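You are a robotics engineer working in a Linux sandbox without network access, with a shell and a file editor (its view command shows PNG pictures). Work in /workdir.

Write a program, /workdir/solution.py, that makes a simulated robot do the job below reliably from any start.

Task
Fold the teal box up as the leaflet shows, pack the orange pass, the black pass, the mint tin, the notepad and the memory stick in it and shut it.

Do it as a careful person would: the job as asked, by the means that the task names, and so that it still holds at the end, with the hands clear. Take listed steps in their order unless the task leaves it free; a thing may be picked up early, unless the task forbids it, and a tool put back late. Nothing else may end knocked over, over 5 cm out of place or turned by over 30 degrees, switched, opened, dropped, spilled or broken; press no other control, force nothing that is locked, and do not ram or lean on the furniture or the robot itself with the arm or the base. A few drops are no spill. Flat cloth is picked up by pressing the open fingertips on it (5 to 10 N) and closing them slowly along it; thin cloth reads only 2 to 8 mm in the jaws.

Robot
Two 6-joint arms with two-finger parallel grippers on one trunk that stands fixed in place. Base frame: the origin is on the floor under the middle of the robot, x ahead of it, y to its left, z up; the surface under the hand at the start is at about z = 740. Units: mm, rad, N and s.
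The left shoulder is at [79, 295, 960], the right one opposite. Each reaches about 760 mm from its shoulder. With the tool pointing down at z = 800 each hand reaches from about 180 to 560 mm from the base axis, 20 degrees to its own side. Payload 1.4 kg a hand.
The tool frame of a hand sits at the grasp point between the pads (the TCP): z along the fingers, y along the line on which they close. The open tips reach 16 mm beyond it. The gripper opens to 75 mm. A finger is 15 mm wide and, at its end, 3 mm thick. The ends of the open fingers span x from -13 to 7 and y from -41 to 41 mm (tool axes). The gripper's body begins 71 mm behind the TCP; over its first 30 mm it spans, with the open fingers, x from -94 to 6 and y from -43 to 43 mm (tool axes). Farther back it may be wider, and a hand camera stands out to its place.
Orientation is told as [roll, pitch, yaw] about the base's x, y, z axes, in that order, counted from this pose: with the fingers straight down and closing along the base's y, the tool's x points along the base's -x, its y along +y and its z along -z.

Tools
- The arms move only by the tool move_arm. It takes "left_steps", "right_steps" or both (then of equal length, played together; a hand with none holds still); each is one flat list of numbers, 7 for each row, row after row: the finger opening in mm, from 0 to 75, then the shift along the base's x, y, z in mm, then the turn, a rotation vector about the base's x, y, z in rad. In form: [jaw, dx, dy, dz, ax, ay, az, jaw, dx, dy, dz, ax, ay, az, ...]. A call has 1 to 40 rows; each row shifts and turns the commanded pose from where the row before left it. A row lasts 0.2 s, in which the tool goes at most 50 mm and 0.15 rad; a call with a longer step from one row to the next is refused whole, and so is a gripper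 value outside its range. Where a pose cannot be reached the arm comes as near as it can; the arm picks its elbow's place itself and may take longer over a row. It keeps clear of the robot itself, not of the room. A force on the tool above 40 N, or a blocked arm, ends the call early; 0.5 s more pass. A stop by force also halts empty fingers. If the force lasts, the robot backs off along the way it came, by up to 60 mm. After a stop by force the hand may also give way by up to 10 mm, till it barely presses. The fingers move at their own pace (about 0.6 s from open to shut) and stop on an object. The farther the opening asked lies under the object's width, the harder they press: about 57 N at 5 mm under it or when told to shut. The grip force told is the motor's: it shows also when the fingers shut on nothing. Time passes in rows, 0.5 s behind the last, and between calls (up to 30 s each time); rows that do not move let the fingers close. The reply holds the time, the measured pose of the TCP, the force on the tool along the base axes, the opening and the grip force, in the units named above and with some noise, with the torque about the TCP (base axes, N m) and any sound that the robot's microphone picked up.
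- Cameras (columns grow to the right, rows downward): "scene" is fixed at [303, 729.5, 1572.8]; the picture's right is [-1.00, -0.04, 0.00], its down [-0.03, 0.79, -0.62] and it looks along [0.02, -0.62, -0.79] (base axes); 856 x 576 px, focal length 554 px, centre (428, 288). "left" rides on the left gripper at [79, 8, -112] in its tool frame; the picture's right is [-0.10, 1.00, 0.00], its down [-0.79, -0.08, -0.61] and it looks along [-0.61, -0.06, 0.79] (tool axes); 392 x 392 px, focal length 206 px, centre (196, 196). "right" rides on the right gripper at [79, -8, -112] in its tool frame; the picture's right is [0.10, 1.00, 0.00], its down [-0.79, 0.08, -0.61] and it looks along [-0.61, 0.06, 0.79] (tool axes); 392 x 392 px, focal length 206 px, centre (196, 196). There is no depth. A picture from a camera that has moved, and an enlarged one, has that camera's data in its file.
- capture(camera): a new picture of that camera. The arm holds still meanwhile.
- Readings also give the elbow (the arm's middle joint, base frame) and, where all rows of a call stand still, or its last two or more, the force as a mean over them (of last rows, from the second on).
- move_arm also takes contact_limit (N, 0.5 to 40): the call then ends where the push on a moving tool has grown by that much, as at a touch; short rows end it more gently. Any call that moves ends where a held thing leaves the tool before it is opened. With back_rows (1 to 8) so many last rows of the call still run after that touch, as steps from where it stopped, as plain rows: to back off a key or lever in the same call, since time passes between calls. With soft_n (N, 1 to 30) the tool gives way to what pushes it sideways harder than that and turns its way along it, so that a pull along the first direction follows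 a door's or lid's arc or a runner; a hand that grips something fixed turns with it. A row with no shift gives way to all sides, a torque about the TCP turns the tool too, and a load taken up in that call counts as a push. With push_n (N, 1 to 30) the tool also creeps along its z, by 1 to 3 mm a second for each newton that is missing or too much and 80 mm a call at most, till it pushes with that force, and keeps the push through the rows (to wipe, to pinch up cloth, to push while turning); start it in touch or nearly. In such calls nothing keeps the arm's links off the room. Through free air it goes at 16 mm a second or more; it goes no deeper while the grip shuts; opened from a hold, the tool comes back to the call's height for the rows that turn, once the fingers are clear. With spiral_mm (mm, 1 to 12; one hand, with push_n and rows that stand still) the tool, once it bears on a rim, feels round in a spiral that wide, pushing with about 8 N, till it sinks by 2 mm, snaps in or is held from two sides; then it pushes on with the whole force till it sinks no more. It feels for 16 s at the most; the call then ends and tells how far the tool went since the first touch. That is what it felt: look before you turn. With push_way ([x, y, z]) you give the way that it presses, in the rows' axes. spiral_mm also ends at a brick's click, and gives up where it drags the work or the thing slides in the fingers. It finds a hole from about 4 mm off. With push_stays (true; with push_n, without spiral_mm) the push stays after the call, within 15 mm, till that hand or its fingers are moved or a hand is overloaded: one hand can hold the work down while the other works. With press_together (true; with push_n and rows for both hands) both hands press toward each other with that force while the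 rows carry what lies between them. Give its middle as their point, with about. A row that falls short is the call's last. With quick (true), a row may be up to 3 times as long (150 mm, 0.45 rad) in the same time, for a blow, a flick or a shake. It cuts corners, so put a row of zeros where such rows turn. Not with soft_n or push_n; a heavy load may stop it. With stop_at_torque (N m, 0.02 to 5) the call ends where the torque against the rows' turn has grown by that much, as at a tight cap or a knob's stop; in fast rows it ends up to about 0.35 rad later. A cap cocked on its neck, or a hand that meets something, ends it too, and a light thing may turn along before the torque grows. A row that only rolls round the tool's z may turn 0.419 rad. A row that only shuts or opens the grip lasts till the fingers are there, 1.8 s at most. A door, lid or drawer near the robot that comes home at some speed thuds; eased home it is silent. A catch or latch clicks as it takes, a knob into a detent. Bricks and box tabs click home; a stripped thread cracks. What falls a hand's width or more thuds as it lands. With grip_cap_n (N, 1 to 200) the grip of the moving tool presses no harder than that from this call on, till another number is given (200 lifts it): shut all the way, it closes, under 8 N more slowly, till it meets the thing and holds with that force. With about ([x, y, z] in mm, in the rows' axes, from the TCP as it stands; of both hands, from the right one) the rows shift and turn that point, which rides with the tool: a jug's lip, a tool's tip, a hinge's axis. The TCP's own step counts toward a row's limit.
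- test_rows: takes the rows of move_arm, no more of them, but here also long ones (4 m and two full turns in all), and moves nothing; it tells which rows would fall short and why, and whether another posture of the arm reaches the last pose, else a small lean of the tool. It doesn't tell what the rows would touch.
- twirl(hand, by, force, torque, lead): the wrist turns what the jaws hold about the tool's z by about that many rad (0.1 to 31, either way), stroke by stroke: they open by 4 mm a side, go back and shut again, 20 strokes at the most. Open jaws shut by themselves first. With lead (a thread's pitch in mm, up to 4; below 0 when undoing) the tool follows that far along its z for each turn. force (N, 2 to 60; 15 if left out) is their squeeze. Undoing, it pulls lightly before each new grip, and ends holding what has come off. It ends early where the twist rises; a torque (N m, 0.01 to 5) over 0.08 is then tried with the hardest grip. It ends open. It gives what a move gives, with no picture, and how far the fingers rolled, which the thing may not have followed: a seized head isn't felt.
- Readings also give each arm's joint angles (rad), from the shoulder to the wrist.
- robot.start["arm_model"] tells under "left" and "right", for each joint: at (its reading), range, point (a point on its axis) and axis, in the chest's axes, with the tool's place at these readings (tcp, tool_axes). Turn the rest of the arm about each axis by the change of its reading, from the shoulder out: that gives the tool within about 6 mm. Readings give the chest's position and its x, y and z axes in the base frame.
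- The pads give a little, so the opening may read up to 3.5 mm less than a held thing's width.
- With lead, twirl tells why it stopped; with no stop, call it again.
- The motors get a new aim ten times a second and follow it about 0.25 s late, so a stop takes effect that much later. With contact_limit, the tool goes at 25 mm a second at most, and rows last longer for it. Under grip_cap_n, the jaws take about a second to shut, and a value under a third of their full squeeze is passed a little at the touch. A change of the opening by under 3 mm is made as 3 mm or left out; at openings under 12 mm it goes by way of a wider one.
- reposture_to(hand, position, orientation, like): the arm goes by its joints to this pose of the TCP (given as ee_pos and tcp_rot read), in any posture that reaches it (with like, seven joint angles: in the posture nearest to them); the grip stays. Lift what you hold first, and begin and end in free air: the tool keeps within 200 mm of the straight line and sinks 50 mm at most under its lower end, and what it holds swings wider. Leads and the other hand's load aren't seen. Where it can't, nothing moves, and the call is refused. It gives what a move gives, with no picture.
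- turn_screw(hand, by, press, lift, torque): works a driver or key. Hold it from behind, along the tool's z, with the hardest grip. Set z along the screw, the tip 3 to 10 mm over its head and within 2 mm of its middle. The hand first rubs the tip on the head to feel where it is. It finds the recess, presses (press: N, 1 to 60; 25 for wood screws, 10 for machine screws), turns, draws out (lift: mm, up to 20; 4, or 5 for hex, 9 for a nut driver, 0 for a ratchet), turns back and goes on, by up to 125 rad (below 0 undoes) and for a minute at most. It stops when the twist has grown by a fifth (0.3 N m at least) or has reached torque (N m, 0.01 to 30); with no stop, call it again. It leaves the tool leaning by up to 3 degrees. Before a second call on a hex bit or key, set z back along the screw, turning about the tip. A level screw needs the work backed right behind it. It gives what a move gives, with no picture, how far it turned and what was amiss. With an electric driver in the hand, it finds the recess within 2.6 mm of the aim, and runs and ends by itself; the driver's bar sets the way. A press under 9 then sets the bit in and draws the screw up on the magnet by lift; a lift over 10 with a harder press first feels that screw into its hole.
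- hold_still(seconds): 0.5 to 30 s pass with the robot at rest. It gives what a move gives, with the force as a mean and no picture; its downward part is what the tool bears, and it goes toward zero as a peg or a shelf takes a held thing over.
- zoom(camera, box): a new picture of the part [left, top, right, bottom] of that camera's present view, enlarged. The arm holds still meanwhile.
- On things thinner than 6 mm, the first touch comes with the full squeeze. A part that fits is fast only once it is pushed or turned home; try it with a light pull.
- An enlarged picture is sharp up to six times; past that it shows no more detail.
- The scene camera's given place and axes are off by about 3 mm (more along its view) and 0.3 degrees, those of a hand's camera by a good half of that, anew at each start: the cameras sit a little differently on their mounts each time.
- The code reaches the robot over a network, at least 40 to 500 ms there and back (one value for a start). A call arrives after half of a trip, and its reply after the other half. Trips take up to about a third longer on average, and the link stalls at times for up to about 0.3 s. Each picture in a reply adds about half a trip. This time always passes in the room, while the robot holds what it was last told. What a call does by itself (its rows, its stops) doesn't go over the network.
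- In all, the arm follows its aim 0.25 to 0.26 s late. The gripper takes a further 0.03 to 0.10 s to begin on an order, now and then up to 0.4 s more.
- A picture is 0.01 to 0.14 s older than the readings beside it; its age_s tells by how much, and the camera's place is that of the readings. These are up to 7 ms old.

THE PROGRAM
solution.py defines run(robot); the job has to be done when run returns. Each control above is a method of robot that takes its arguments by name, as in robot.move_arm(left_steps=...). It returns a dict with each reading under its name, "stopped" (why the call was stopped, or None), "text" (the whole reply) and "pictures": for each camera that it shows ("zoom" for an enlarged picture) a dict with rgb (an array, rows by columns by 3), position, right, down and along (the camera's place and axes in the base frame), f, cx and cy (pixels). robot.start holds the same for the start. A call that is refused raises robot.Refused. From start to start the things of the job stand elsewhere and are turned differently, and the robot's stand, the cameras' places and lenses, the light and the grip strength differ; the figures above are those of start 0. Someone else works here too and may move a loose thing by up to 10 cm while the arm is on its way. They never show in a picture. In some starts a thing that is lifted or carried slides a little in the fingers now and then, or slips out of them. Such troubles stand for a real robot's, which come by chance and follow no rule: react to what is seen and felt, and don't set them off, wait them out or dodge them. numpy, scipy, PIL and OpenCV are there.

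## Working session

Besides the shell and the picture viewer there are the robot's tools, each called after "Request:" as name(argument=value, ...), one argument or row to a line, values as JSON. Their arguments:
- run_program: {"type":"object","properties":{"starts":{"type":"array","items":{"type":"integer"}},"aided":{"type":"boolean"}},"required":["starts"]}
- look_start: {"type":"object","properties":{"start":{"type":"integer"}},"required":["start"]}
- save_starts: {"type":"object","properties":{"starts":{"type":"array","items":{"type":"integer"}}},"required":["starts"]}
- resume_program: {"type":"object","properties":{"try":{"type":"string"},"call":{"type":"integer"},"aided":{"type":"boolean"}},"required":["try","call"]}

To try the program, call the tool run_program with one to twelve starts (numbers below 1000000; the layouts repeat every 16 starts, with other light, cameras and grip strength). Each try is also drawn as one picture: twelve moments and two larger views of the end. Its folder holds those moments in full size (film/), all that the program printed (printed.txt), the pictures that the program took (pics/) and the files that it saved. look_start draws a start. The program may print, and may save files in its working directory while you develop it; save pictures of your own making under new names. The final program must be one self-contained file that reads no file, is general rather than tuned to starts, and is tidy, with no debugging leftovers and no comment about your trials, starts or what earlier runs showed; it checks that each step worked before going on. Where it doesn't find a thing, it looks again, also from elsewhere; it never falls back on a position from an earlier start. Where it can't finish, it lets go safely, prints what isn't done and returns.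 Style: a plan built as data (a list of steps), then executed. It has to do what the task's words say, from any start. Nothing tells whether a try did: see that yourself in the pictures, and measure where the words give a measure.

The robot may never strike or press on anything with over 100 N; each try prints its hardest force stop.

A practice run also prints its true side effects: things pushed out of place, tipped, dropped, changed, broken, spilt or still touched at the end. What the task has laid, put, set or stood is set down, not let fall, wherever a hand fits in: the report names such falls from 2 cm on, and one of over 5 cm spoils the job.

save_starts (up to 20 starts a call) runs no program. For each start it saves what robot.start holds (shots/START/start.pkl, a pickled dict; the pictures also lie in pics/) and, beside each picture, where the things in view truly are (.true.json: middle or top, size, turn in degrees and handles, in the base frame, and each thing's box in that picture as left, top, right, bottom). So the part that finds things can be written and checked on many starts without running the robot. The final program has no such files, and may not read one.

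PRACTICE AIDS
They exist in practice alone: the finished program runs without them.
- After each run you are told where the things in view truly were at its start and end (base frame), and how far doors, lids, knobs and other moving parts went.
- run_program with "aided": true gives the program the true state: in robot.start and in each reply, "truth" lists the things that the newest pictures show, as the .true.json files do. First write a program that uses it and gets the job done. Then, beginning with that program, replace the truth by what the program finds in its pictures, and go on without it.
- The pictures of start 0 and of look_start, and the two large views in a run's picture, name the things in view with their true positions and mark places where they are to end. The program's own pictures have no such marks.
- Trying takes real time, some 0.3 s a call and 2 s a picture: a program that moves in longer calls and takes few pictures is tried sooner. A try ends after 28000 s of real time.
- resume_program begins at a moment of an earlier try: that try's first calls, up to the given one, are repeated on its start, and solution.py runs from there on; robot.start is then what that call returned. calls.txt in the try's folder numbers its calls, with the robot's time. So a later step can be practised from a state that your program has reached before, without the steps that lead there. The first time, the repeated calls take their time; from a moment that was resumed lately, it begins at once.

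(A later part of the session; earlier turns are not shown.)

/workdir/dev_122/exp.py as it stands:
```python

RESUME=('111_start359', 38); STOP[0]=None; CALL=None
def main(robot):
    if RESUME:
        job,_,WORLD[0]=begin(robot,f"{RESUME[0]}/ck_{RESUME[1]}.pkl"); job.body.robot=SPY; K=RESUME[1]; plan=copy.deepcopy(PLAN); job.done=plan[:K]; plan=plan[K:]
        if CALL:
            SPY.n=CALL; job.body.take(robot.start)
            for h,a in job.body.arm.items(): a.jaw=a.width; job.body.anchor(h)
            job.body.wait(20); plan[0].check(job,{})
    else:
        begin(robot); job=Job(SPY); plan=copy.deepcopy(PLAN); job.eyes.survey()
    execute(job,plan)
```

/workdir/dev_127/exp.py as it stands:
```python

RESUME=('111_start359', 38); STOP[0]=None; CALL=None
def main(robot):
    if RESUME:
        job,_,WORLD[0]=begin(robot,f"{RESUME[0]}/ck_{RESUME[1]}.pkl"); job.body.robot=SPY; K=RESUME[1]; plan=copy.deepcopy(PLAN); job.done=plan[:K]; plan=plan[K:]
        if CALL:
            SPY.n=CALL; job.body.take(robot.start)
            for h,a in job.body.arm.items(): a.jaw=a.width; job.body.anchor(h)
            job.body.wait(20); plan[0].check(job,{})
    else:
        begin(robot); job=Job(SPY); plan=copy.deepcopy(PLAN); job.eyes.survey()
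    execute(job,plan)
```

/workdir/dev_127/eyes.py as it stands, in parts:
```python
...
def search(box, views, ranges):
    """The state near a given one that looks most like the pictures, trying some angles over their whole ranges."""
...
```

```bash
cd /workdir; cat dev/ways.py; cat dev/exp.py dev/res.py dev/probe.py
```

```text
# ---------------------------------------------------------------- ways to work on the box

PALM = vec(-98, 0, -62)
NUDGE = 3.0


def leaning(crease, yaw, out, along):
    """The tool turned by yaw in a level crease's axes, its fingers swung outward and along the crease (degrees)."""
    return crease[:3, :3] @ rot((0, -np.radians(out), 0)) @ rot((np.radians(along), 0, 0)) @ tool(yaw)


def standing(point, r):
    """The pose in which the closed fingers stand on a point."""
    return at(point + UP * (16 * r[2, 2] - (FINGER_EDGES @ r[2]).min()), r)


def tiptoe(point, r):
    """The pose in which the lowest edge of the closed fingers stands on a point."""
    heights = FINGER_EDGES @ r[2]
    return at(point, r, np.average(FINGER_EDGES, 0, np.exp(2 * (heights.min() - heights))))


def touching(box, name, r, tip, way):
    """The pose in which the closed fingers, slid back along way from the place tip, just touch a panel."""
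    edges = FINGER_EDGES @ r.T
    origin = tip - r[:, 2] * 16
    origin[2] = tip[2] - edges[:, 2].min()
    panel = inv(box.poses[name])
    d = panel[:3, :3] @ way
    t = (BOUNDS[NAMES.index(name)][:, None] - put(panel, origin + edges)) / np.where(np.abs(d) < 1e-6, 1e-6, d)
    enter, leave = t.min(0).max(1), t.max(0).min(1)
    return pose(origin + way * (leave[enter < leave].max() if (enter < leave).any() else 0), r)


def presses(panel, spots, boxes, force, drag=0.0, height=CARD):
    """Ways to press the closed fingers on spots of a level panel while the box goes through some states."""
    strokes = []
    for yaw, lean in grid(range(0, 360, 45), [(0, 0)] + grid((18, 34), range(0, 360, 45))):
        upright = standing(height * UP, tool(yaw, *lean))
        for spot in spots:
            poses = [box.frame @ pose((*spot, 0)) @ upright for box in boxes]
            ways = [FREE] + [unit(b[:3, 3] - a[:3, 3]) for a, b in zip(poses, poses[1:])]
            points = [Point(p, drag * way - force * UP, 8, box) for p, way, box in zip(poses, ways, boxes)]
            strokes.append(Stroke(0, [panel], lean[0] / 400, (*spot, yaw, *lean), come=[points[0].hover(height + 70)], press=points))
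    return Ways(strokes)


def floor_holds(before, after, force=14, spots=grid((-72, -25, 25, 72), (-55, 0, 55))):
    return presses("floor", spots, [before, after], force)


def wall_holds(box, name):
    """Ways to hold a side between the jaws."""
    strokes = []
    for how in grid((-90, 90), (-32, -16, 0, 16, 32), (-70, -50, 50, 70)):
        yaw, tilt, along = how
        grip = Point(at(put(box.poses[name], (26, along, 0)), leaning(box.creases[name], yaw, box.angles[name] - 90, tilt)), -6 * UP, 10, box)
        strokes.append(Stroke(26, [name], abs(tilt) / 400, how, come=[grip.hover(80)], press=[grip]))
    return Ways(strokes)


class Straddle:
    """Open fingers over a short panel: one stands on its parent, back from the crease, the other moves the panel."""

    def __init__(self, box, name, yaw, lean, along):
        self.box, self.name, self.yaw, self.lean, self.along = box, name, yaw, lean, along
        self.names = FRONT[1:] if name == "wall top" else (name,)
        self.length = sum(LENGTH[name] for name in self.names)
        self.angle = max(sum(box.angles[name] for name in self.names), 0)
        self.span = self.length * np.cos(np.radians(self.angle))

    def point(self, back, swing, width, angle=None, press=21.0, thrust=0.0, squeeze=0.0, rock=0.0):
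        crease = self.box.creases[self.name]
        r = leaning(crease, self.yaw, swing, self.lean + rock)
        heel = vec(-np.clip(20 * r[2, 0] * np.cos(np.radians(swing)), -6, 6), -np.sign(r[:, 1] @ crease[:3, 0]) * (width / 2 + 3), 16)
        state = self.box if angle is None else self.box.folded(dict.fromkeys(self.names, angle / len(self.names)))
        return Point(at(put(crease, (-back - 3, self.along, CARD / 2)), r, heel), -press * UP - thrust * crease[:3, 0], 8,
                     state, -crease[:3, 0], width - squeeze, heel)

    def land(self, back, width):
        return self.point(back, -1, width).landing()

    def meet(self, back, width):
        """Sets the outer fingertip on the table and draws it up against the panel's edge."""
        near, far = (self.point(back + more, -6, width, press=3, thrust=thrust) for more, thrust in ((-9, 0), (NUDGE, 2)))
        raised = pose(UP * ((width + 6) * np.sin(np.radians(6)) - CARD))
        near, far = (point.placed(raised)._replace(contact=point.contact * (1, -1, 1), pace=4) for point in (near, far))
        return near.landing() + [far]

    def pry(self, back, width, press=24):
        """Lifts the panel by the grip of one pad on its edge."""
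        return [self.point(back, swing, width, self.angle + swing + 6, min(press, 32 - swing / 2), thrust=3, squeeze=9) for swing in range(0, 28, 3)]

    def rocking(self, back, width):
        """Lets the gripped edge walk up the pad."""
        return [self.point(back, -1, width, thrust=2, squeeze=10, rock=rock) for rock in (4, 8, 8, 0, -8, -8, 0, 8, 8, 0, -8, -8, 0, 0)]

    def over(self, back, angle):
        """The point at which the moving finger has pushed the panel past upright to an angle."""
        a = np.radians(angle)
        arc = np.degrees(np.arctan2(0.65 * back * np.sin(a) - CARD * np.cos(a), back + 0.65 * back * np.cos(a)))
        swing = min(angle - 90, 30, arc if angle > 130 else 90)
        width = (CARD / 2 * (1 + np.cos(a)) + back * np.sin(a)) / np.sin(a - np.radians(swing))
        return self.point(back, swing, width, angle, squeeze=2)

    def release(self, back, swing, width, jaw):
        opening = [self.point(back, swing, w, press=16) for w in np.linspace(width, jaw, int(max(jaw - width, 0)) // 9 + 2)[1:]]
        return opening + opening[-1:] + opening[-1].lifting()


def pushing(box, name, peak, r, spot, count=8):
    """The points at which the closed fingers push a panel round, at a spot of it."""
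    points = []
    for angle in np.r_[np.linspace(box.angles[name], peak - 8, count), peak]:
        state = box.folded({name: angle})
        way = state.poses[name][:3, 2]
        force = moment(box, name, angle) / spot[0] + ("side" in name) * np.interp(angle, (135, 150), (0, 11))
        points.append(Point(touching(state, name, r, put(state.poses[name], (*spot, 0)), -way), force * way, 6, state, way))
    return points


def lid_point(box, r, along, back, lid, down):
    """The point at which the closed fingers hold the lid in a state, their tips some way under its end."""
    state = box.folded({"back wall": back, "lid": lid})
    plate = state.poses["lid"]
    normal = plate[:3, 2]
    if back + lid < 90:
        end = put(plate, (LENGTH["lid"], along, 0))
        tip, way = end - min(down, end[2] - TABLE - 12) * UP, state.frame[:3, 1]
    else:
        tip, way = put(plate, (LENGTH["lid"] - down, along, 0)), -normal
    return Point(touching(state, "lid", r, tip, way), normal, 10, state, normal)


def lid_path(box):
    """The back wall's angle, the lid's, and how far from the lid's end the fingertips are, as a finger pushes a straight lid over."""
    now = box.angles["back wall"], box.angles["lid"]
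    steps = [(30, 0, 26), (50, 7, 32), (70, 10, 38), (88, 12, 42), (90, 28, 46), (90, 43, 52)]
    return [(*now, np.interp(sum(now), (10, 100), (26, 42)))] + [step for step in steps if step[0] + step[1] > sum(now) + 10]


def lid_pushes(box, steps, behind=50):
    """Ways to push the lid through some steps: a dislike, how, what gives the point for a step, and the points before and on the lid."""
    crease = box.creases["back wall"]
    for how in grid((-90, 90), (32, 40), (-18, 0, 18), (-40, 0, 40)):
        yaw, lean, tilt, along = how
        point = functools.partial(lid_point, box, leaning(crease, yaw, -lean, tilt), along)
        swing = [point(*step) for step in steps]
        first, far = (swing[0].clear(back * crease[:3, 0]) for back in (20, behind))
        yield abs(tilt) / 100 + (lean - 32) / 100 + abs(along) / 500, how, point, [far.hover(115), far, first], swing


def grips(name):
    """Ways to take a thing: the tool's pose in the thing's axes, the width between the jaws, and a dislike."""
    length, breadth, _ = SIZES[name]
    # the jaws' yaw, where the fingertips go, the width, a dislike
    if "pass" in name:
        holds = [(0, (0, 0, 10), 21, 0)]
    elif "stick" in name:
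        holds = [(0, (x, 0, 7), breadth, 0) for x in (-16, 16)]
    else:
        holds = [(0, (0, 0, 5), breadth, 0), (90, (0, 0, 5), length, 0.1)]
    options = []
    for (yaw, spot, width, dislike), flip, lean, tilt in grid(holds, (0, 180), range(-36, 37, 12), (0, -12, 12)):
        if tilt == 0 if abs(lean) < 30 else "pass" not in name:
            r = rot((0, 0, np.radians(yaw + flip))) @ rot((np.radians(tilt), 0, 0)) @ tool(0, lean)
            options.append((standing(spot + UP * abs(r[2, 1]) * width / 3, r), width, dislike + abs(lean) / 150 + abs(tilt) / 50))
    return options


def carries(box, name, start, goals, neighbours=(), hands=HANDS):
    """Ways to carry a thing from its frame to one of some others, each of them with a dislike."""
    strokes = []
    for (grip, width, dislike), (goal, worse) in grid(grips(name), goals):
        take, lay = (Point(frame @ grip, -2 * UP, 5, box) for frame in (start, goal))
        over = [point.hover(85 if frame[2, 3] > TABLE else 52) for point, frame in ((take, start), (lay, goal))]
        fingers = hand_balls(lay.pose, width + 7)[:FINGERS]
        room = min([6] + [(off_block(fingers, frame, size) - RADII[:FINGERS]).min() for other, frame in neighbours for size in blocks(other)])
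        strokes.append(Stroke(width + 7, [name, "floor"], dislike + worse - room / 40, (width, goal), come=over[:1], take=[take], over=over[1:], lay=[lay]))
    return Ways(strokes, hands)


def drags(box, name, frame, heading, goals):
    """Ways to draw a thing along the table to one of some frames: with the closed fingers on its top or,
    where they lean too far for the pads to bear, hooked over its far edge."""
    strokes = []
    for goal, dislike in goals:
        shift = gap(frame, goal)[:3]
        halves, slant = np.divide(SIZES[name][:2], 2), np.abs(unit(shift) @ frame[:3, :2]) + 0.01
        near, far = (np.maximum(halves - 19, 1) / slant).min(), (halves / slant).min() + 10
        holds = grid((0, 15, 30, 40), (0, -70, 70), [0]) + [(40, 0, near)] + grid((50, 58), [0], [-far])
        for yaw, (lean, aside, ahead) in grid(range(0, 360, 90), holds):
            spot = put(frame, (0, 0, 18)) + ahead * unit(shift)
            top = Point(tiptoe(spot, tool(heading + aside + yaw, lean, heading + aside)), -6 * UP, 6, box)
            end = top.clear(shift, 6)._replace(push=top.push + 3 * unit(shift))
            strokes.append(Stroke(0, [name], dislike + lean / 300 + abs(aside) / 700 + 0.1 * bool(ahead), (lean, np.sign(ahead)),
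                                  come=[top.hover(55)], press=[top, end]))
    return Ways(strokes)

RESUME=('129_start436', 37); STOP[0]=None; CALL=878
def all_truth(job,box):
    T={t['name']:t for t in SPY.truth}
    for n in ('right lid wing','left lid wing','back wall','floor','left back ear','right back ear'):
        box=true_box(list(T.values()),box)[0]
        p=job.eyes.wide.project(box.corners()[NAMES.index(n)].mean(0))
        T|={t['name']:t for t in SPY.zoom(camera='scene',box=np.r_[p-(30,20),p+(30,20)].round().tolist())['truth']}
    return T
def graft(job):
    SPY.capture(camera='scene'); T=all_truth(job,job.room.box); tb,ang=true_box(list(T.values()),job.room.box)
    job.room.box=Box(WORLD[0]@tb.frame,tb.angles|(LATCHED if job.room.box.latched else {})); say('GRAFT',{SHORT[k]:v for k,v in ang.items()})
    for n in LOOKS:
        if n in T: job.room.things[n]=WORLD[0]@pose((*T[n]['centre'][:2],TABLE+CARD*(T[n]['centre'][2]>750.2)),rot(np.radians(T[n]['yaw'])*UP))
def main(robot):
    if RESUME:
        job,_,WORLD[0]=begin(robot,f"{RESUME[0]}/ck_{RESUME[1]}.pkl"); job.body.robot=SPY; K=RESUME[1]; plan=copy.deepcopy(PLAN); job.done=plan[:K]; plan=plan[K:]
        if CALL:
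            SPY.n=CALL; job.body.take(SPY.hold_still(seconds=0.5))
            for h,a in job.body.arm.items(): a.jaw=a.width; a.trim=np.zeros(6); job.body.anchor(h)
            graft(job)
        if os.path.exists('/workdir/dev/probe.py'):
            exec(open('/workdir/dev/probe.py').read(),globals()|dict(job=job,plan=plan)); return
    else:
        begin(robot); job=Job(SPY); plan=copy.deepcopy(PLAN); job.eyes.survey()
    execute(job,plan)
import sys,re,os,glob
# python res.py [RUN K] [stop=K]
a=[x for x in sys.argv[1:] if '=' not in x]; stop=[x[5:] for x in sys.argv[1:] if 'stop=' in x]; call=[x[5:] for x in sys.argv[1:] if 'call=' in x]
s=open('/workdir/dev/exp.py').read()
s=re.sub(r'RESUME=.*',f"RESUME={(a[0],int(a[1])) if a else None}; STOP[0]={stop[0] if stop else None}; CALL={call[0] if call else None}",s,count=1)
open('/workdir/dev/exp.py','w').write(s); os.system('sh /workdir/dev/build.sh')
if a: os.system(f"grep 'STEP {a[1]} ' /workdir/runs/{a[0]}/log.txt")
step=plan[0]; job.content=0; job.ahead=[]
job.eyes.see(step.ranges|{'right lid wing':(60,110),'left lid wing':(60,110)})
work,hold=job.take_hold(step)
job.hands.follow(work.hand,work.swing)
say('swing',lstate(),job.hands.lag(work.hand).round())
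T=all_truth(job,job.room.box); say({SHORT[k[9:]]:t['now'] for k,t in T.items() if 'now' in t})
job.room.box=job.room.box.folded({"back wall": 90, "lid": 57})
job.eyes.see({"lid": (30, 66),'right lid wing':(60,110),'left lid wing':(60,110)}, visits=0)
```

```bash
cd /workdir; ls runs/131_start436/pics | tail -30; cat runs/131_start436/log.txt | tail -20; python3 - <<'E'
from PIL import Image
import glob
fs=[f for n in ('970_zoom','976_left','977_right','978_zoom') for f in glob.glob(f'/workdir/runs/131_start436/pics/{n}*.png')+glob.glob(f'/workdir/runs/131_start436/pics/{n}*.jpg')]
print(fs)
ims=[Image.open(f).convert('RGB') for f in fs]
W=Image.new('RGB',(1700,1300))
pos=[(0,0),(0,580),(850,580),(850,0)]
for im,p in zip(ims,pos):
    if im.width<500: im=im.resize((720,720),Image.LANCZOS)
    W.paste(im,p)
W.save('/tmp/a.png')
E
```

```text
958_right.json
958_right.png
959_zoom.json
959_zoom.png
961_left.json
961_left.png
964_left.json
964_left.png
965_right.json
965_right.png
966_zoom.json
966_zoom.png
970_zoom.json
970_zoom.png
971_zoom.json
971_zoom.png
972_zoom.json
972_zoom.png
973_zoom.json
973_zoom.png
974_zoom.json
974_zoom.png
975_zoom.json
975_zoom.png
976_left.json
976_left.png
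977_right.json
977_right.png
978_zoom.json
978_zoom.png
[888] GRAFT {'Ls': 90.5, 'Rs': 91.4, 'Rb': 98.9, 'F': 89.5, 'T': 92.4, 'I': 86.8, 'Lid': 18.2, 'Lw': 91.0, 'Fl': 78.8}
[891]  see lrs 281/441 434,-6,-20 e-1,2,0 l0,1,2 r-1,-3,2 B63~0 B44~1 Lid19~1(18) Rw87~1 Lw91~25(91)
[893]  see lrsl 416/610 435,-7,-20 e0,2,0 l0,1,2 r0,-3,1 l-2,1,0 B63~0 B44~1 Lid19~1(18) Rw87~1 Lw91~3(91)
[893]  settle [0.74] l(-90, 32, -18, 40) r(90, 0, 0) 
[898]  see lrs 276/412 434,-7,-20 e-1,2,0 l0,2,2 r-1,-1,1
[901] swing [420.0, -31.0] t0 B91 Lid39 Lw91 Fl79 T94 [ -3. -17.   9.]
[907] {'T': 94.3, 'I': 84.9, 'F': 89.8, 'Lid': 38.9, 'Lw': 91.0, 'Lb': 95.9, 'B': 90.7, 'Fl': 78.7, 'Ls': 90.4}
[910]  see lrs 204/285 421,-34,-14 e0,2,-1 l-1,4,0 r0,-5,-2 Lid40~0(39) Rw89~2 Lw90~1(91)
[910] END cpu 2 clock None
['/workdir/runs/131_start436/pics/970_zoom.png', '/workdir/runs/131_start436/pics/976_left.png', '/workdir/runs/131_start436/pics/977_right.png', '/workdir/runs/131_start436/pics/978_zoom.png']
```

View /tmp/a.png

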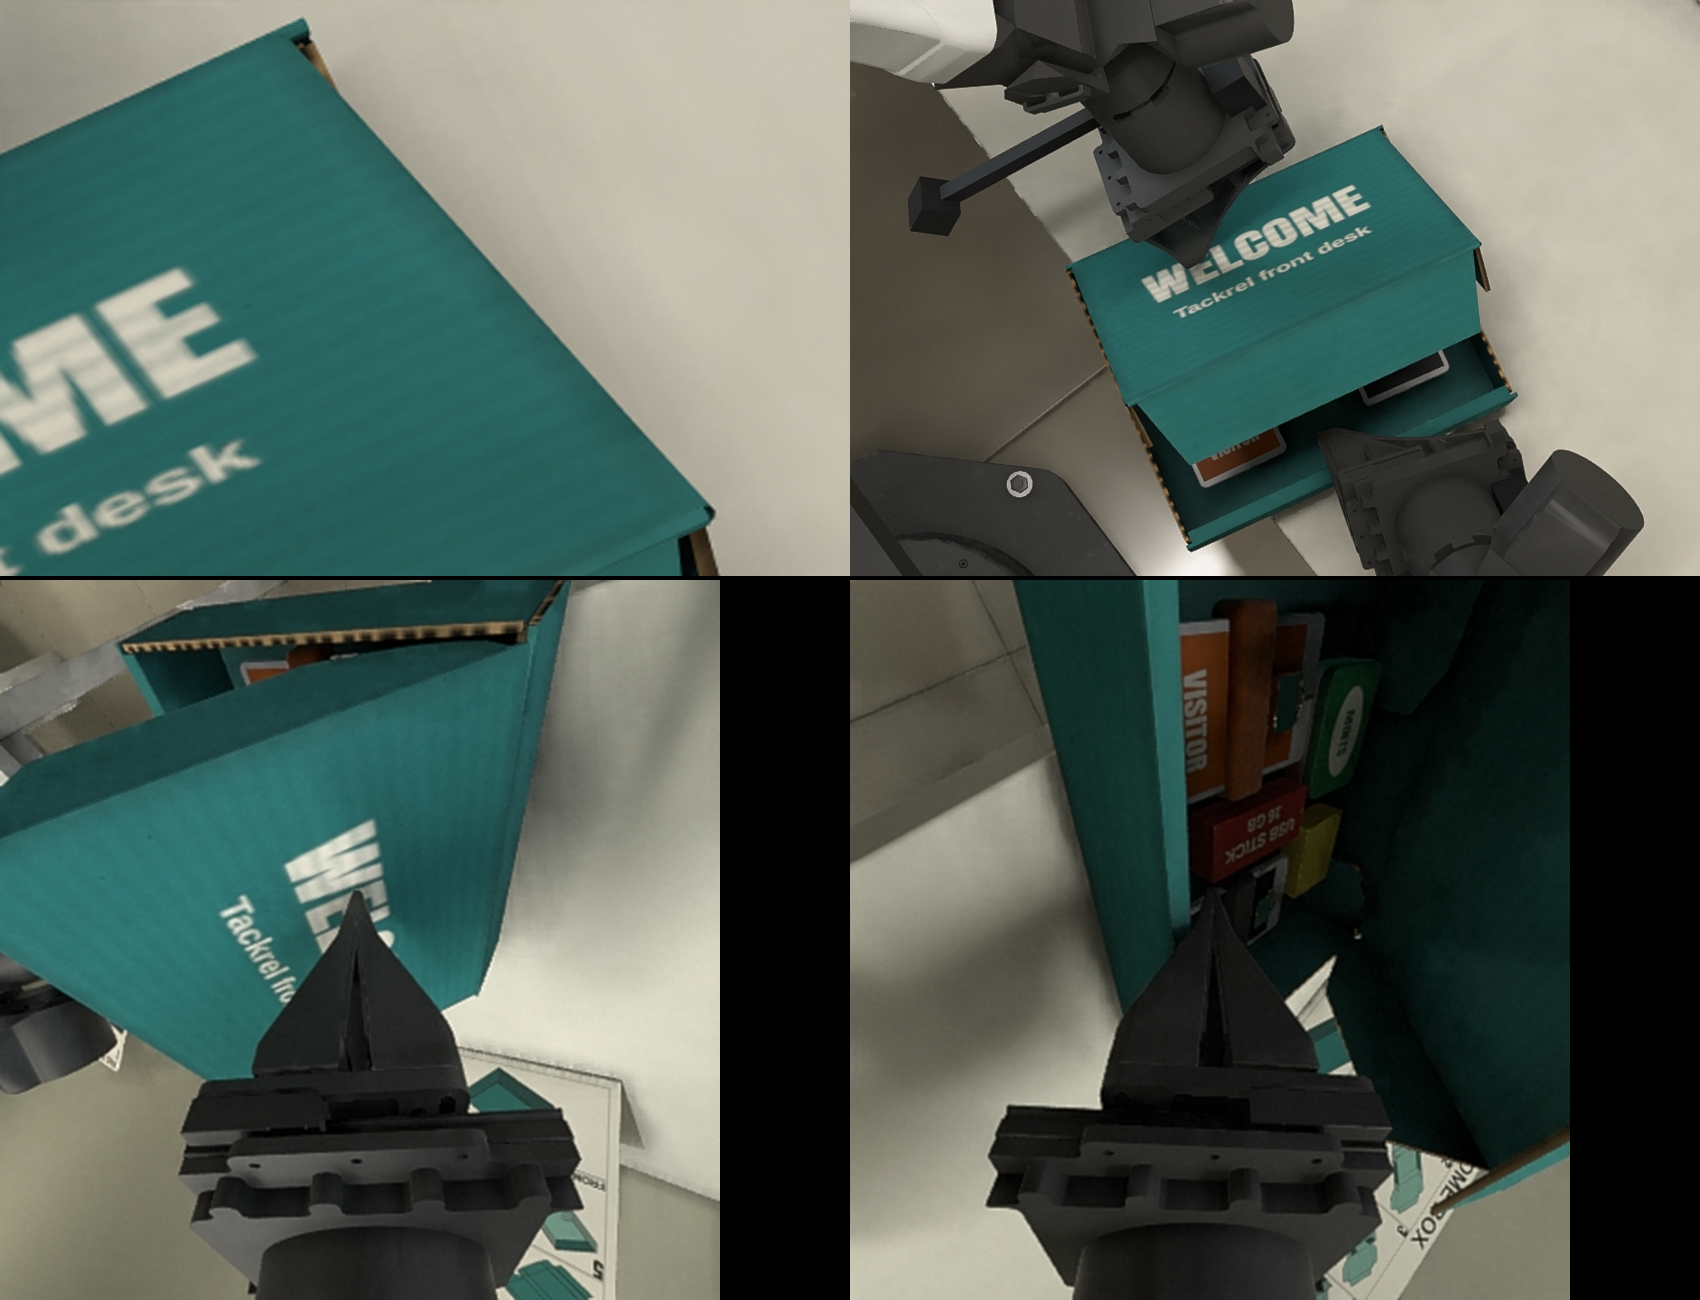

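```bash
cd /workdir/dev; rm probe.py; grep -n "^CARD\|CARD =" geo.py; cat harness.py | sed -n 1,102p; python3 - <<'E'
import numpy as np
W=[(0, 80), (10, 77.7), (19.5, 71.7), (27, 62.7), (36, 47.2), (44.2, 32.2)]
for lid in (34,36,38,39,40,42,45):
    a=np.radians(90-lid)
    print(lid,[round(52.8+(86.7-y)*np.sin(a)-x*np.cos(a)-52.5,1) for x,y in W])
E
```

```text
18:CARD = 3.0
SetBack=PressHome

import pickle, os, sys, time, traceback
np.set_printoptions(precision=1, suppress=True, linewidth=220)
SHORT={'left side':'Ls','right side':'Rs','left front ear':'Lf','right front ear':'Rf','left back ear':'Lb','right back ear':'Rb','front wall':'F','wall top':'T','inner wall':'I','back wall':'B','lid':'Lid','left lid wing':'Lw','right lid wing':'Rw','lid flap':'Fl'}
class Spy:
    """dev wrapper: counts calls, logs"""
    def __init__(self, robot, n=0):
        self.r=robot; self.n=n; self.start=robot.start; self.Refused=robot.Refused; self.truth=robot.start.get('truth'); self.log=[]
    def __getattr__(self, name):
        def call(**kw):
            self.n+=1
            r=getattr(self.r,name)(**kw)
            self.truth=r.get('truth',self.truth)
            self.log.append((self.n,name,kw,{k:v for k,v in r.items() if k!='pictures'}))
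            for k,p in r.get('pictures',{}).items():
                self.last=p
            return r
        return call
    def __getstate__(self): return {}
    def __setstate__(self,s): pass
SPY=None
LOG=None
def say(*a):
    print(f'[{SPY.n}]',*a,file=LOG,flush=True)
def tstate():
    if not SPY.truth: return ''
    T={t['name']:t for t in SPY.truth}; b=T.get('teal box')
    return (f"box {b['centre']} y{b['yaw']:.0f} t{b['tilt']} " if b else '')+' '.join(f"{s}{T['teal box '+n]['now']:.0f}" for n,s in SHORT.items() if 'teal box '+n in T)
import types
def _mod():
    m=types.ModuleType('solmod'); sys.modules['solmod']=m
    for n,c in list(globals().items()):
        if isinstance(c,type) and c.__module__ in ('<run_path>','solution','solmod','__main__'): c.__module__='solmod'; setattr(m,n,c)
def checkpoint(name,state):
    pickle.dump((SPY.n,state),open(f'ck_{name}.pkl','wb')); say('CHECKPOINT',name)
def begin(robot,resume=None):
    global SPY,LOG
    LOG=open('log.txt','w'); _mod()
    SPY=Spy(robot)
    if resume:
        SPY.n,state=pickle.load(open('/workdir/runs/'+resume,'rb'))
        return state
def true_box(truth,box):
    T={t['name']:t for t in truth}
    ang={n:T['teal box '+n]['now'] for n in NAMES if 'teal box '+n in T}
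    box=box.folded(ang)
    if 'teal box lid' in T and 'teal box back wall' not in T:
        box=box.folded({'back wall':np.degrees(np.arcsin(np.clip((T['teal box lid']['pivot'][2]-741.5)/52.8,-1,1)))})
    local=Box(np.eye(4),box.angles)
    A=[local.creases[n][:2,3] for n in ang]; B=[T['teal box '+n]['pivot'][:2] for n in ang]
    if 'teal box' in T: A.append((0,0)); B.append(T['teal box']['centre'][:2])
    A,B=np.array(A),np.array(B); frame=box.frame
    if len(A)>2:
        a,b=A-A.mean(0),B-B.mean(0)
        yaw=np.arctan2((a[:,0]*b[:,1]-a[:,1]*b[:,0]).sum(),(a*b).sum())
        frame=flat_pose(*(B.mean(0)-rot((0,0,yaw))[:2,:2]@A.mean(0)),yaw)
    return Box(frame,box.angles),ang
def run(robot):
    t=time.process_time()
    try:
        main(robot)
    except Exception:
        LOG.write(''.join(traceback.format_exc().splitlines(True)[-9:])); print('EXC')
    finally:
        say('END cpu',round(time.process_time()-t),'clock',SPY.log[-1][3].get('clock') if SPY.log else 0)
        pickle.dump(SPY.log,open('calls.pkl','wb')); [pickle.dump(VIEWS[k:k+60],open(f'views{k//60:02d}.pkl','wb')) for k in range(0,len(VIEWS),60)]; LOG.close()
VIEWS=[]
def keep(hands,camera,view):
    picture=dict(SPY.last); picture['rgb']=cv2.imencode('.jpg',np.asarray(picture['rgb'])[...,:3],[cv2.IMWRITE_JPEG_QUALITY,95,cv2.IMWRITE_JPEG_SAMPLING_FACTOR,cv2.IMWRITE_JPEG_SAMPLING_FACTOR_444])[1]
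    VIEWS.append(dict(n=SPY.n,camera=camera,picture=picture,pose=view.pose,truth=SPY.truth,frame=hands.room.box.frame,angles=hands.room.box.angles,things=dict(hands.room.things),
                      arms=[balls(a,a.now(),a.width)[0] for a in hands.arm.values()],tips={h:put(a.now(),TIP) for h,a in hands.arm.items()}))
def xyyaw(f): return np.r_[f[:2,3],np.degrees(yaw_of(f))]
WORLD=[np.eye(4)]
def world(box): WORLD[0]=box.frame@inv(true_box(SPY.truth,box)[0].frame) if SPY.truth else np.eye(4)
def tangle(name):
    T={t['name']:t for t in SPY.truth or []}
    return T.get('teal box '+name,{}).get('now')
def lstate():
    T={t['name']:t for t in SPY.truth or []}; b=T.get('teal box'); l=T.get('teal box lid')
    return (f"{b['centre'][:2]} t{b['tilt']} " if b else '')+(f"pz{l['pivot']} " if l and 'teal box back wall' not in T else '')+' '.join(f"{SHORT[n]}{T['teal box '+n]['now']:.0f}" for n in ('back wall','lid','left lid wing','right lid wing','lid flap','wall top') if 'teal box '+n in T)
def ints(a): return ','.join(str(int(round(x))) for x in a)
def saw(box,views,ranges,cov,corrections,sought,seen):
    out=[' see',''.join(v.camera[0] for v in views),f'{seen.sum()}/{sought.sum()}',ints(xyyaw(box.frame))]
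    ang={}
    if SPY.truth:
        tb,ang=true_box([t for v in VIEWS[-len(views):] for t in v['truth']],box)
        out.append('e'+ints(gap(WORLD[0]@tb.frame,box.frame)[[0,1,5]]*(1,1,57)))
    out+=[v.camera[0]+ints(put(c,v.pivot)-v.pivot) for v,c in zip(views,corrections) if v.camera!='scene']
    groups=[tuple(np.atleast_1d(k)) for k in ranges]
    for g in groups+[g for g in [(n,) for n in NAMES[1:] if n not in FRONT[1:]]+[FRONT[1:]] if g not in groups]:
        w=np.r_[0,0,np.isin(NAMES,g)]; a=sum(box.angles[n] for n in g); t=sum(ang[n] for n in g) if all(n in ang for n in g) else None
        if g in groups or t is not None and abs(t-a)>5: out.append(f"{SHORT[g[0]]}{a:.0f}~{np.sqrt(w@cov@w):.0f}"+(f"({t:.0f})" if t is not None else '')+('!' if t is not None and abs(t-a)>8 else ''))
    say(*out)
def spotted(name,view,s,frame):
    T={t['name']:t for t in SPY.truth or []}.get(name)
    if frame is not None and s>.5: say('  spot',name[:3],view.camera[0],round(s,2),ints(xyyaw(frame)),'e'+ints((inv(WORLD[0])@frame)[:2,3]-T['centre'][:2])+f" z{T['centre'][2]:.0f}" if T else '')
STOP=[None]
def stage(job,plan):
    k=len(PLAN)-len(plan); pickle.dump((SPY.n,(job,plan,WORLD[0])),open(f'ck_{k}.pkl','wb'))
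    say('STEP',k,type(plan[0]).__name__,plan[0].name,'t',round(job.body.reply['clock']),'cpu',round(time.process_time()))
    return k==STOP[0]
34 [np.float64(5.9), np.float64(2.2), np.float64(1.8), np.float64(5.1), np.float64(12.9), np.float64(20.8)]
36 [np.float64(5.7), np.float64(1.7), np.float64(1.0), np.float64(3.8), np.float64(11.1), np.float64(18.4)]
38 [np.float64(5.6), np.float64(1.2), np.float64(0.1), np.float64(2.6), np.float64(9.3), np.float64(16.0)]
39 [np.float64(5.5), np.float64(1.0), np.float64(-0.3), np.float64(2.0), np.float64(8.3), np.float64(14.8)]
40 [np.float64(5.4), np.float64(0.8), np.float64(-0.7), np.float64(1.3), np.float64(7.4), np.float64(13.6)]
42 [np.float64(5.3), np.float64(0.3), np.float64(-1.6), np.float64(0.1), np.float64(5.6), np.float64(11.2)]
45 [np.float64(5.0), np.float64(-0.4), np.float64(-2.9), np.float64(-1.8), np.float64(2.8), np.float64(7.6)]
```

```bash
cd /workdir/runs; for d in 108_* 111_* 112_* 113_* 129_*; do [ -f $d/log.txt ] && echo -n "$d " && grep -m1 "  swing" $d/log.txt | cut -c1-130; done | head -60; grep -n -A60 "STEP 20 " 129_start436/log.txt | cut -c1-170 | head -70
```

```text
108_start214 [777]   swing [411.0, 11.0] t0 pz[444.0, 96.0, 794.0] Lid58 Lw91 Fl83 T92 [-3.  6. -0.]
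108_start312 [647]   swing [369.0, -64.0] t0 pz[380.0, 27.0, 794.0] Lid55 Lw90 Rw93 Fl82 T91 [ 2.  5. -4.]
108_start313 [781]   swing [362.0, -59.0] t0 pz[382.0, 30.0, 794.0] Lid57 Lw90 Fl80 T90 [3. 2. 0.]
108_start314 [717]   swing [356.0, 90.0] t0 pz[354.0, -1.0, 794.0] Lid56 Lw95 Rw90 Fl72 T90 [ 0. -2. -2.]
108_start315 [718]   swing [390.0, -38.0] t0 pz[391.0, 53.0, 794.0] Lid57 Lw91 Rw93 Fl81 T90 [3. 6. 1.]
108_start316 [696]   swing [357.0, -121.0] t0 pz[359.0, -30.0, 794.0] Lid58 Lw91 Rw91 Fl76 T90 [ 2.  4. -1.]
108_start317 [752]   swing [362.0, -72.0] t0 pz[362.0, 19.0, 794.0] Lid54 Lw91 Rw93 Fl68 T90 [-1.  3. -1.]
108_start318 [866]   swing [343.0, -54.0] t0 pz[365.0, 34.0, 794.0] Lid58 Lw90 Fl82 T90 [ 3.  2. -1.]
108_start324 [919]   swing [394.0, -33.0] t0 B90 Lid57 Lw92 Rw92 Fl65 T90 [ 1.  4. -3.]
108_start326 [856]   swing [407.0, -12.0] t0 pz[437.0, 74.0, 794.0] Lid54 Lw90 Rw94 Fl84 T90 [ 6.  7. -4.]
108_start330 [773]   swing [358.0, 92.0] t0 pz[355.0, 1.0, 794.0] Lid55 Lw95 Rw90 Fl70 T92 [ 0. -3. -3.]
108_start334 [738]   swing [400.0, -24.0] t0 pz[418.0, 66.0, 794.0] Lid55 Lw91 Rw96 Fl81 T92 [ 1.  3. -2.]
111_start340 [857]   swing [415.0, -24.0] t0 pz[447.0, 61.0, 795.0] Lid58 Lw90 Rw88 Fl65 T90 [ 2.  4. -2.]
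111_start342 [913]   swing [398.0, -8.0] t0 pz[433.0, 76.0, 795.0] Lid56 Lw91 Rw92 Fl63 T90 [3. 3. 0.]
111_start343 [721]   swing [357.0, -57.0] t0 pz[376.0, 32.0, 794.0] Lid59 Lw91 Rw94 Fl80 T91 [0. 3. 2.]
111_start345 [702]   swing [384.0, -46.0] t0 pz[401.0, 43.0, 794.0] Lid55 Lw91 Fl67 T89 [ 0. -0. -3.]
111_start346 [731]   swing [356.0, 85.0] t0 pz[354.0, -6.0, 794.0] Lid55 Lw97 Rw90 Fl71 T90 [ 0. -3. -4.]
111_start350 [722]   swing [406.0, 21.0] t0 pz[428.0, 110.0, 794.0] Lid54 Lw90 Rw95 Fl81 T90 [3. 2. 1.]
111_start356 [823]   swing [412.0, -30.0] t0 B90 Lid55 Lw91 Rw97 Fl70 T91 [-2.  6. -4.]
111_start358 [786]   swing [394.0, -14.0] t0 pz[427.0, 71.0, 794.0] Lid55 Lw91 Rw94 Fl65 T90 [ 0.  4. -2.]
111_start359 [671]   swing [401.0, -39.0] t0 pz[401.0, 52.0, 794.0] Lid58 Lw92 Rw95 Fl79 T91 [-2.  5. -2.]
111_start361 [766]   swing [357.0, -62.0] t0 pz[363.0, 28.0, 794.0] Lid57 Lw90 Rw94 Fl80 T90 [ 2.  6. -1.]
111_start362 [731]   swing [360.0, 78.0] t0 B90 Lid58 Lw96 Rw92 Fl72 T90 [-2. -3. -1.]
111_start366 [745]   swing [420.0, 41.0] t0 pz[442.0, 129.0, 794.0] Lid60 Lw91 Rw94 Fl74 T90 [4. 4. 4.]
112_start368 [660]   swing [357.0, -61.0] t0 pz[358.0, 30.0, 794.0] Lid56 Lw91 Rw93 Fl79 T90 [-2.  4. -1.]
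112_start369 [755]   swing [359.0, -59.0] t0 pz[376.0, 31.0, 794.0] Lid57 Lw90 Rw92 Fl75 T90 [2. 3. 0.]
112_start370 [702]   swing [401.0, -7.0] t0 B90 Lid55 Lw91 Rw94 Fl74 T84 [ 1.  4. -1.]
112_start371 [684]   swing [386.0, -68.0] t0 pz[384.0, 23.0, 795.0] Lid56 Lw91 Rw95 Fl78 T90 [ 1.  4. -1.]
112_start372 [819]   swing [396.0, -32.0] t0 pz[411.0, 58.0, 795.0] Lid56 Lw91 Fl75 T91 [-0. -1. -4.]
112_start373 [681]   swing [396.0, -69.0] t0 pz[392.0, 22.0, 794.0] Lid55 Lw91 Rw95 Fl80 T91 [ 1.  5. -2.]
112_start374 [794]   swing [406.0, -1.0] t0 pz[434.0, 86.0, 794.0] Lid55 Lw91 Rw92 Fl78 T89 [ 0.  4. -2.]
112_start375 [717]   swing [361.0, -65.0] t0 pz[377.0, 25.0, 794.0] Lid56 Lw91 Rw93 Fl74 T90 [-1.  2. -0.]
112_start377 [760]   swing [396.0, -31.0] t0 pz[394.0, 60.0, 794.0] Lid57 Lw91 Rw92 Fl79 T90 [-1.  5. -0.]
112_start378 [749]   swing [352.0, 89.0] t0 pz[350.0, -2.0, 795.0] Lid53 Lw97 Rw90 Fl77 T81 [ 2. -1. -4.]
112_start379 [670]   swing [394.0, -12.0] t0 pz[394.0, 80.0, 794.0] Lid56 Lw91 Rw92 Fl77 T90 [-0.  5. -2.]
112_start382 [758]   swing [394.0, 35.0] t0 pz[412.0, 125.0, 794.0] Lid57 Lw90 Rw94 Fl80 T93 [ 7.  1. -1.]
113_start369 [729]   swing [371.0, -68.0] t0 pz[388.0, 21.0, 794.0] Lid57 Lw89 Fl82 T90 [ 3.  4. -2.]
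113_start370 [654]   swing [368.0, -70.0] t0 pz[365.0, 21.0, 794.0] Lid55 Lw91 Rw93 Fl79 T91 [ 0.  6. -6.]
113_start372 [786]   swing [395.0, -38.0] t0 pz[427.0, 47.0, 794.0] Lid54 Lw91 Rw93 Fl79 T90 [ 2.  2. -4.]
113_start384 [731]   swing [363.0, -67.0] t0 pz[364.0, 24.0, 794.0] Lid57 Lw90 Rw95 Fl79 T91 [ 0.  2. -0.]
113_start387 [765]   swing [384.0, -72.0] t0 pz[385.0, 19.0, 794.0] Lid56 Lw90 Rw93 Fl79 T90 [ 1.  4. -1.]
113_start390 113_start392 [652]   swing [385.0, -93.0] t0 pz[386.0, -2.0, 794.0] Lid56 Lw91 Rw92 Fl80 T91 [-1.  2. -2.]
113_start394 [809]   swing [349.0, 93.0] t0 pz[346.0, 2.0, 794.0] Lid56 Lw94 Rw91 Fl76 T90 [ 1. -3. -1.]
113_start396 [787]   swing [354.0, -64.0] t0 pz[360.0, 26.0, 794.0] Lid56 Lw90 Rw94 Fl80 T90 [ 1.  4. -3.]
113_start397 [712]   swing [385.0, -73.0] t0 pz[384.0, 18.0, 794.0] Lid55 Lw91 Rw93 Fl77 T90 [-1.  3. -2.]
113_start398 [795]   swing [378.0, 35.0] t0 pz[387.0, 125.0, 794.0] Lid54 Lw90 Rw94 Fl82 T90 [-1.  5. -2.]
113_start399 [691]   swing [381.0, -48.0] t0 pz[380.0, 43.0, 795.0] Lid58 Lw91 Rw94 Fl78 T90 [ 2.  5. -1.]
129_start414 [751]   swing [401.0, 32.0] t0 pz[417.0, 121.0, 794.0] Lid54 Lw89 Rw93 Fl82 T90 [ 4.  4. -0.]
129_start436 [864]   swing [421.0, -5.0] t0 pz[419.0, 86.0, 794.0] Lid54 Lw90 Rw94 Fl75 T91 [ 2.  2. -2.]
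159:[467] STEP 20 Fold right lid wing t 970 cpu 43
160-[467]  settle [1.0] l(-90, 0, 0) 
161-[471]  see ls 168/266 417,-115,10 e4,1,1 l0,1,1
162-[476]   stand 4.5 58 57.6 14.4 [ 0. -0. -2.] [4.3, -2.7, 22.9]
163-[477]   lift 58 57.6 50.8 G 0.0
164-[481]  see ls 175/271 415,-116,11 e4,1,1 l0,2,1 Rw11~4(12)
165-[481]  settle [1.0] l(-90, 0, 0) 
166-[487]   stand 3.9 57 57.2 14.6 [ 0.  1. -2.] [4.7, -1.7, 21.2]
167-[492]   lift 57 57.2 54.4 49.0 39.6 34.9 24.8 G 1.2
168-[496]  see ls 184/273 411,-119,12 e3,1,1 l1,2,1 Rw39~1(41)
169-[496]  settle [1.0] l(-90, 0, 0) 
170-[502]   stand 4.5 48 45.0 0.1 [ 0.  2. -2.] [1.6, -0.4, 20.6]
171-[505]   lift 48 45.0 36.7 17.6 9.0 G 1.1
172-[509]  see ls 177/269 408,-121,13 e3,1,1 l2,2,1 Rw57~1(60)
173-[509]  settle [1.0] l(-90, 0, 0) 
174-[512]   bend 17.6 158.0 G 0.0
175-[516]  see ls 193/285 407,-121,13 e3,1,1 l1,2,1 Rw93~1(94)
176-[516] STEP 21 Fold left lid wing t 1079 cpu 45
177-[516]  settle [-1.0] [495. -30.   0.]
178-[518]   spot min l 0.92 539,282,-45 e3,-2 z749
179-[518]  carry mint tin left 47 lean 12.0 [420. 549.  26.]
180-[520]   spot min l 0.92 539,282,-44 e2,-2 z749
181-[522]   grip 46.8 [ 3. -2.  2.]
182-[528]   spot min l 0.93 422,548,-154 e3,0 z749
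183-[528]  slide 0.96 l(60, 275, 270, 0, 0) r(0, -45, 0, 18, 0)
184-[539]  see lrs 190/256 482,-40,2 e-1,0,0 l0,0,1 r-1,1,2
185-[539]  settle [-1.0] [495. -30.   0.]
186-[539]  slide 1.0 l(-60, 200, 0, 0, 0) r(-55, -45, 0, 0, 0)
187-[550]  see lrs 277/334 495,-30,1 e0,1,0 l-1,0,0 r0,-2,1
188-[550]  settle [0.22] l(-90, 0, 20) [495.   0.   0.]
189-[550]  slide 1.0 l(-60, 200, 0, 0, 0) r(-55, -45, 0, 0, 0)
190-[560]  see lrs 288/344 495,-7,0 e1,1,0 l-1,1,0 r-1,-1,1
191-[560]  settle [0.43] l(-90, 0, 0) 
192-[564]  see ls 189/259 493,-6,0 e-1,1,0 l-1,1,0
193-[571]   stand 2.0 58 55.4 5.0 [-1.  0. -2.] [-1.2, 1.0, 24.4]
194-[573]   lift 58 55.4 48.6 G 4.6
195-[577]  see ls 190/257 494,-8,-1 e-1,1,0 l-1,1,-1 Lw15~2(16)
196-[577]  settle [0.44] l(-90, 0, 0) 
197-[584]   stand 2.7 57 54.7 7.5 [-3.  1. -1.] [-3.1, 0.5, 20.7]
198-[589]   lift 57 54.7 49.0 39.6 36.7 27.7 G 4.2
199-[593]  see ls 185/258 497,-10,-2 e-1,1,0 l-1,1,-1 Lw44~1(44)
200-[593]  settle [0.32] l(-90, 0, 0) 
201-[599]   stand 2.3 46 42.8 0.5 [-4. -0. -1.] [-3.0, 0.1, 19.1]
202-[602]   lift 46 42.8 32.0 16.6 6.1 G 0.1
203-[606]  see ls 175/255 499,-12,-3 e-1,1,0 l-1,1,-1 Lw57~1(57)
204-[606]  settle [0.15] l(-90, 0, 0) [495.   0.   0.]
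205-[606]  slide 1.0 l(-60, 200, 0, 0, 0) r(-55, -45, 0, 0, 0)
206-[617]  see lrs 254/336 498,-5,-1 e1,1,0 l-1,1,-1 r-1,0,1
207-[617]  settle [0.39] l(-90, 0, 0) 
208-[621]  see ls 182/258 495,-4,-1 e-1,1,0 l-1,1,-1
209-[623]   bend 15.1 150.6 G 0.8
210-[627]  see ls 198/281 496,-4,-1 e-1,1,0 l-2,1,-1 Lw88~1(90)
211-[627] STEP 22 Fold lid flap t 1304 cpu 54
212-[627]  settle [1.0] l(-90, 0, 20) 
213-[630]  see ls 187/297 496,-5,-1 e-1,1,0 l0,1,-1
214-[635]   stand 3.6 58 55.8 14.4 [ 3. -0. -2.] [2.7, 2.1, 25.3]
215-[636]   lift 58 55.8 47.5 G 0.0
216-[640]  see ls 183/294 496,-10,-1 e-1,1,0 l0,2,-1 Fl9~3(8)
217-[640]  settle [1.0] l(-90, 0, 20) 
218-[645]   stand 2.3 57 58.0 14.5 [ 1.  0. -3.] [2.7, 3.9, 22.0]
219-[647]   lift 57 58.0 57.2 49.0 G 2.7
```

```bash
cd /workdir/runs; python3 - <<'E'
import glob,re,numpy as np
rows=[]
for f in sorted(glob.glob('1[01][0-9]_*/log.txt')+glob.glob('129_*/log.txt')):
    L=open(f).read().splitlines(); cur=None; seq={'Lw':[],'Rw':[]}; last=None
    for l in L:
        m=re.search(r'STEP (\d+) (\w+) (.*) t ',l)
        if m: cur={'left lid wing':'Lw','right lid wing':'Rw'}.get(m.group(3)); k=int(m.group(1)); last=None
        if not cur: continue
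        m=re.search(r'  bend ([\d.]+) (\S+)',l)
        if m: seq[cur].append('b%s/%s'%(m.group(1),m.group(2)[:3]))
        m=re.search(cur+r'(\d+)~(\d+)\((\d+)\)',l)
        if m and int(m.group(3))>70: seq[cur].append('%s%s(%s)'%('*' if k>22 else '',m.group(1),m.group(3))); rows.append((cur=='Lw',k>22,int(m.group(1))-int(m.group(3))))
    for w,s in seq.items():
        if sum(x[0]=='b' for x in s)>1: print(f.split('/')[0],w,*s)
R=np.array(rows)
for w in (0,1):
    for k in (0,1):
        e=R[(R[:,0]==w)&(R[:,1]==k),2]; print('Lw' if w else 'Rw','recheck' if k else 'first',len(e),dict(zip(*[x.tolist() for x in np.unique(e,return_counts=True)])))
E
grep -n -i "stop\|force" 128_start436/calls.txt | head; head -5 128_start436/calls.txt | cut -c1-200
```

```text
105_start309 Lw b16.6/148 89(88) 86(88) b15.7/163 95(98) *97(98)
108_start313 Lw b15.4/145 86(86) b14.6/157 93(95) *93(95)
111_start342 Lw b16.6/148 94(89) 87(89) b15.5/163 96(98) *97(98)
111_start356 Rw b19.3/153 90(92) *87(85) b17.4/162 *96(98)
112_start375 Lw b15.0/146 87(87) b15.8/159 95(96) *95(96)
113_start390 Lw b15.6/146 87(87) b15.4/164 98(99) *98(98)
Rw first 79 {-3: 1, -2: 45, -1: 30, 0: 3}
Rw recheck 88 {-28: 1, -22: 2, -21: 1, -18: 2, -17: 1, -11: 1, -8: 1, -3: 3, -2: 8, -1: 10, 0: 8, 1: 13, 2: 35, 3: 1, 8: 1}
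Lw first 84 {-3: 5, -2: 30, -1: 40, 0: 6, 1: 2, 5: 1}
Lw recheck 83 {-2: 26, -1: 47, 0: 4, 2: 5, 3: 1}
1 1.5 s move_arm
2 4.7 s move_arm
3 4.9 s capture
4 5.7 s zoom
5 10.1 s move_arm
```

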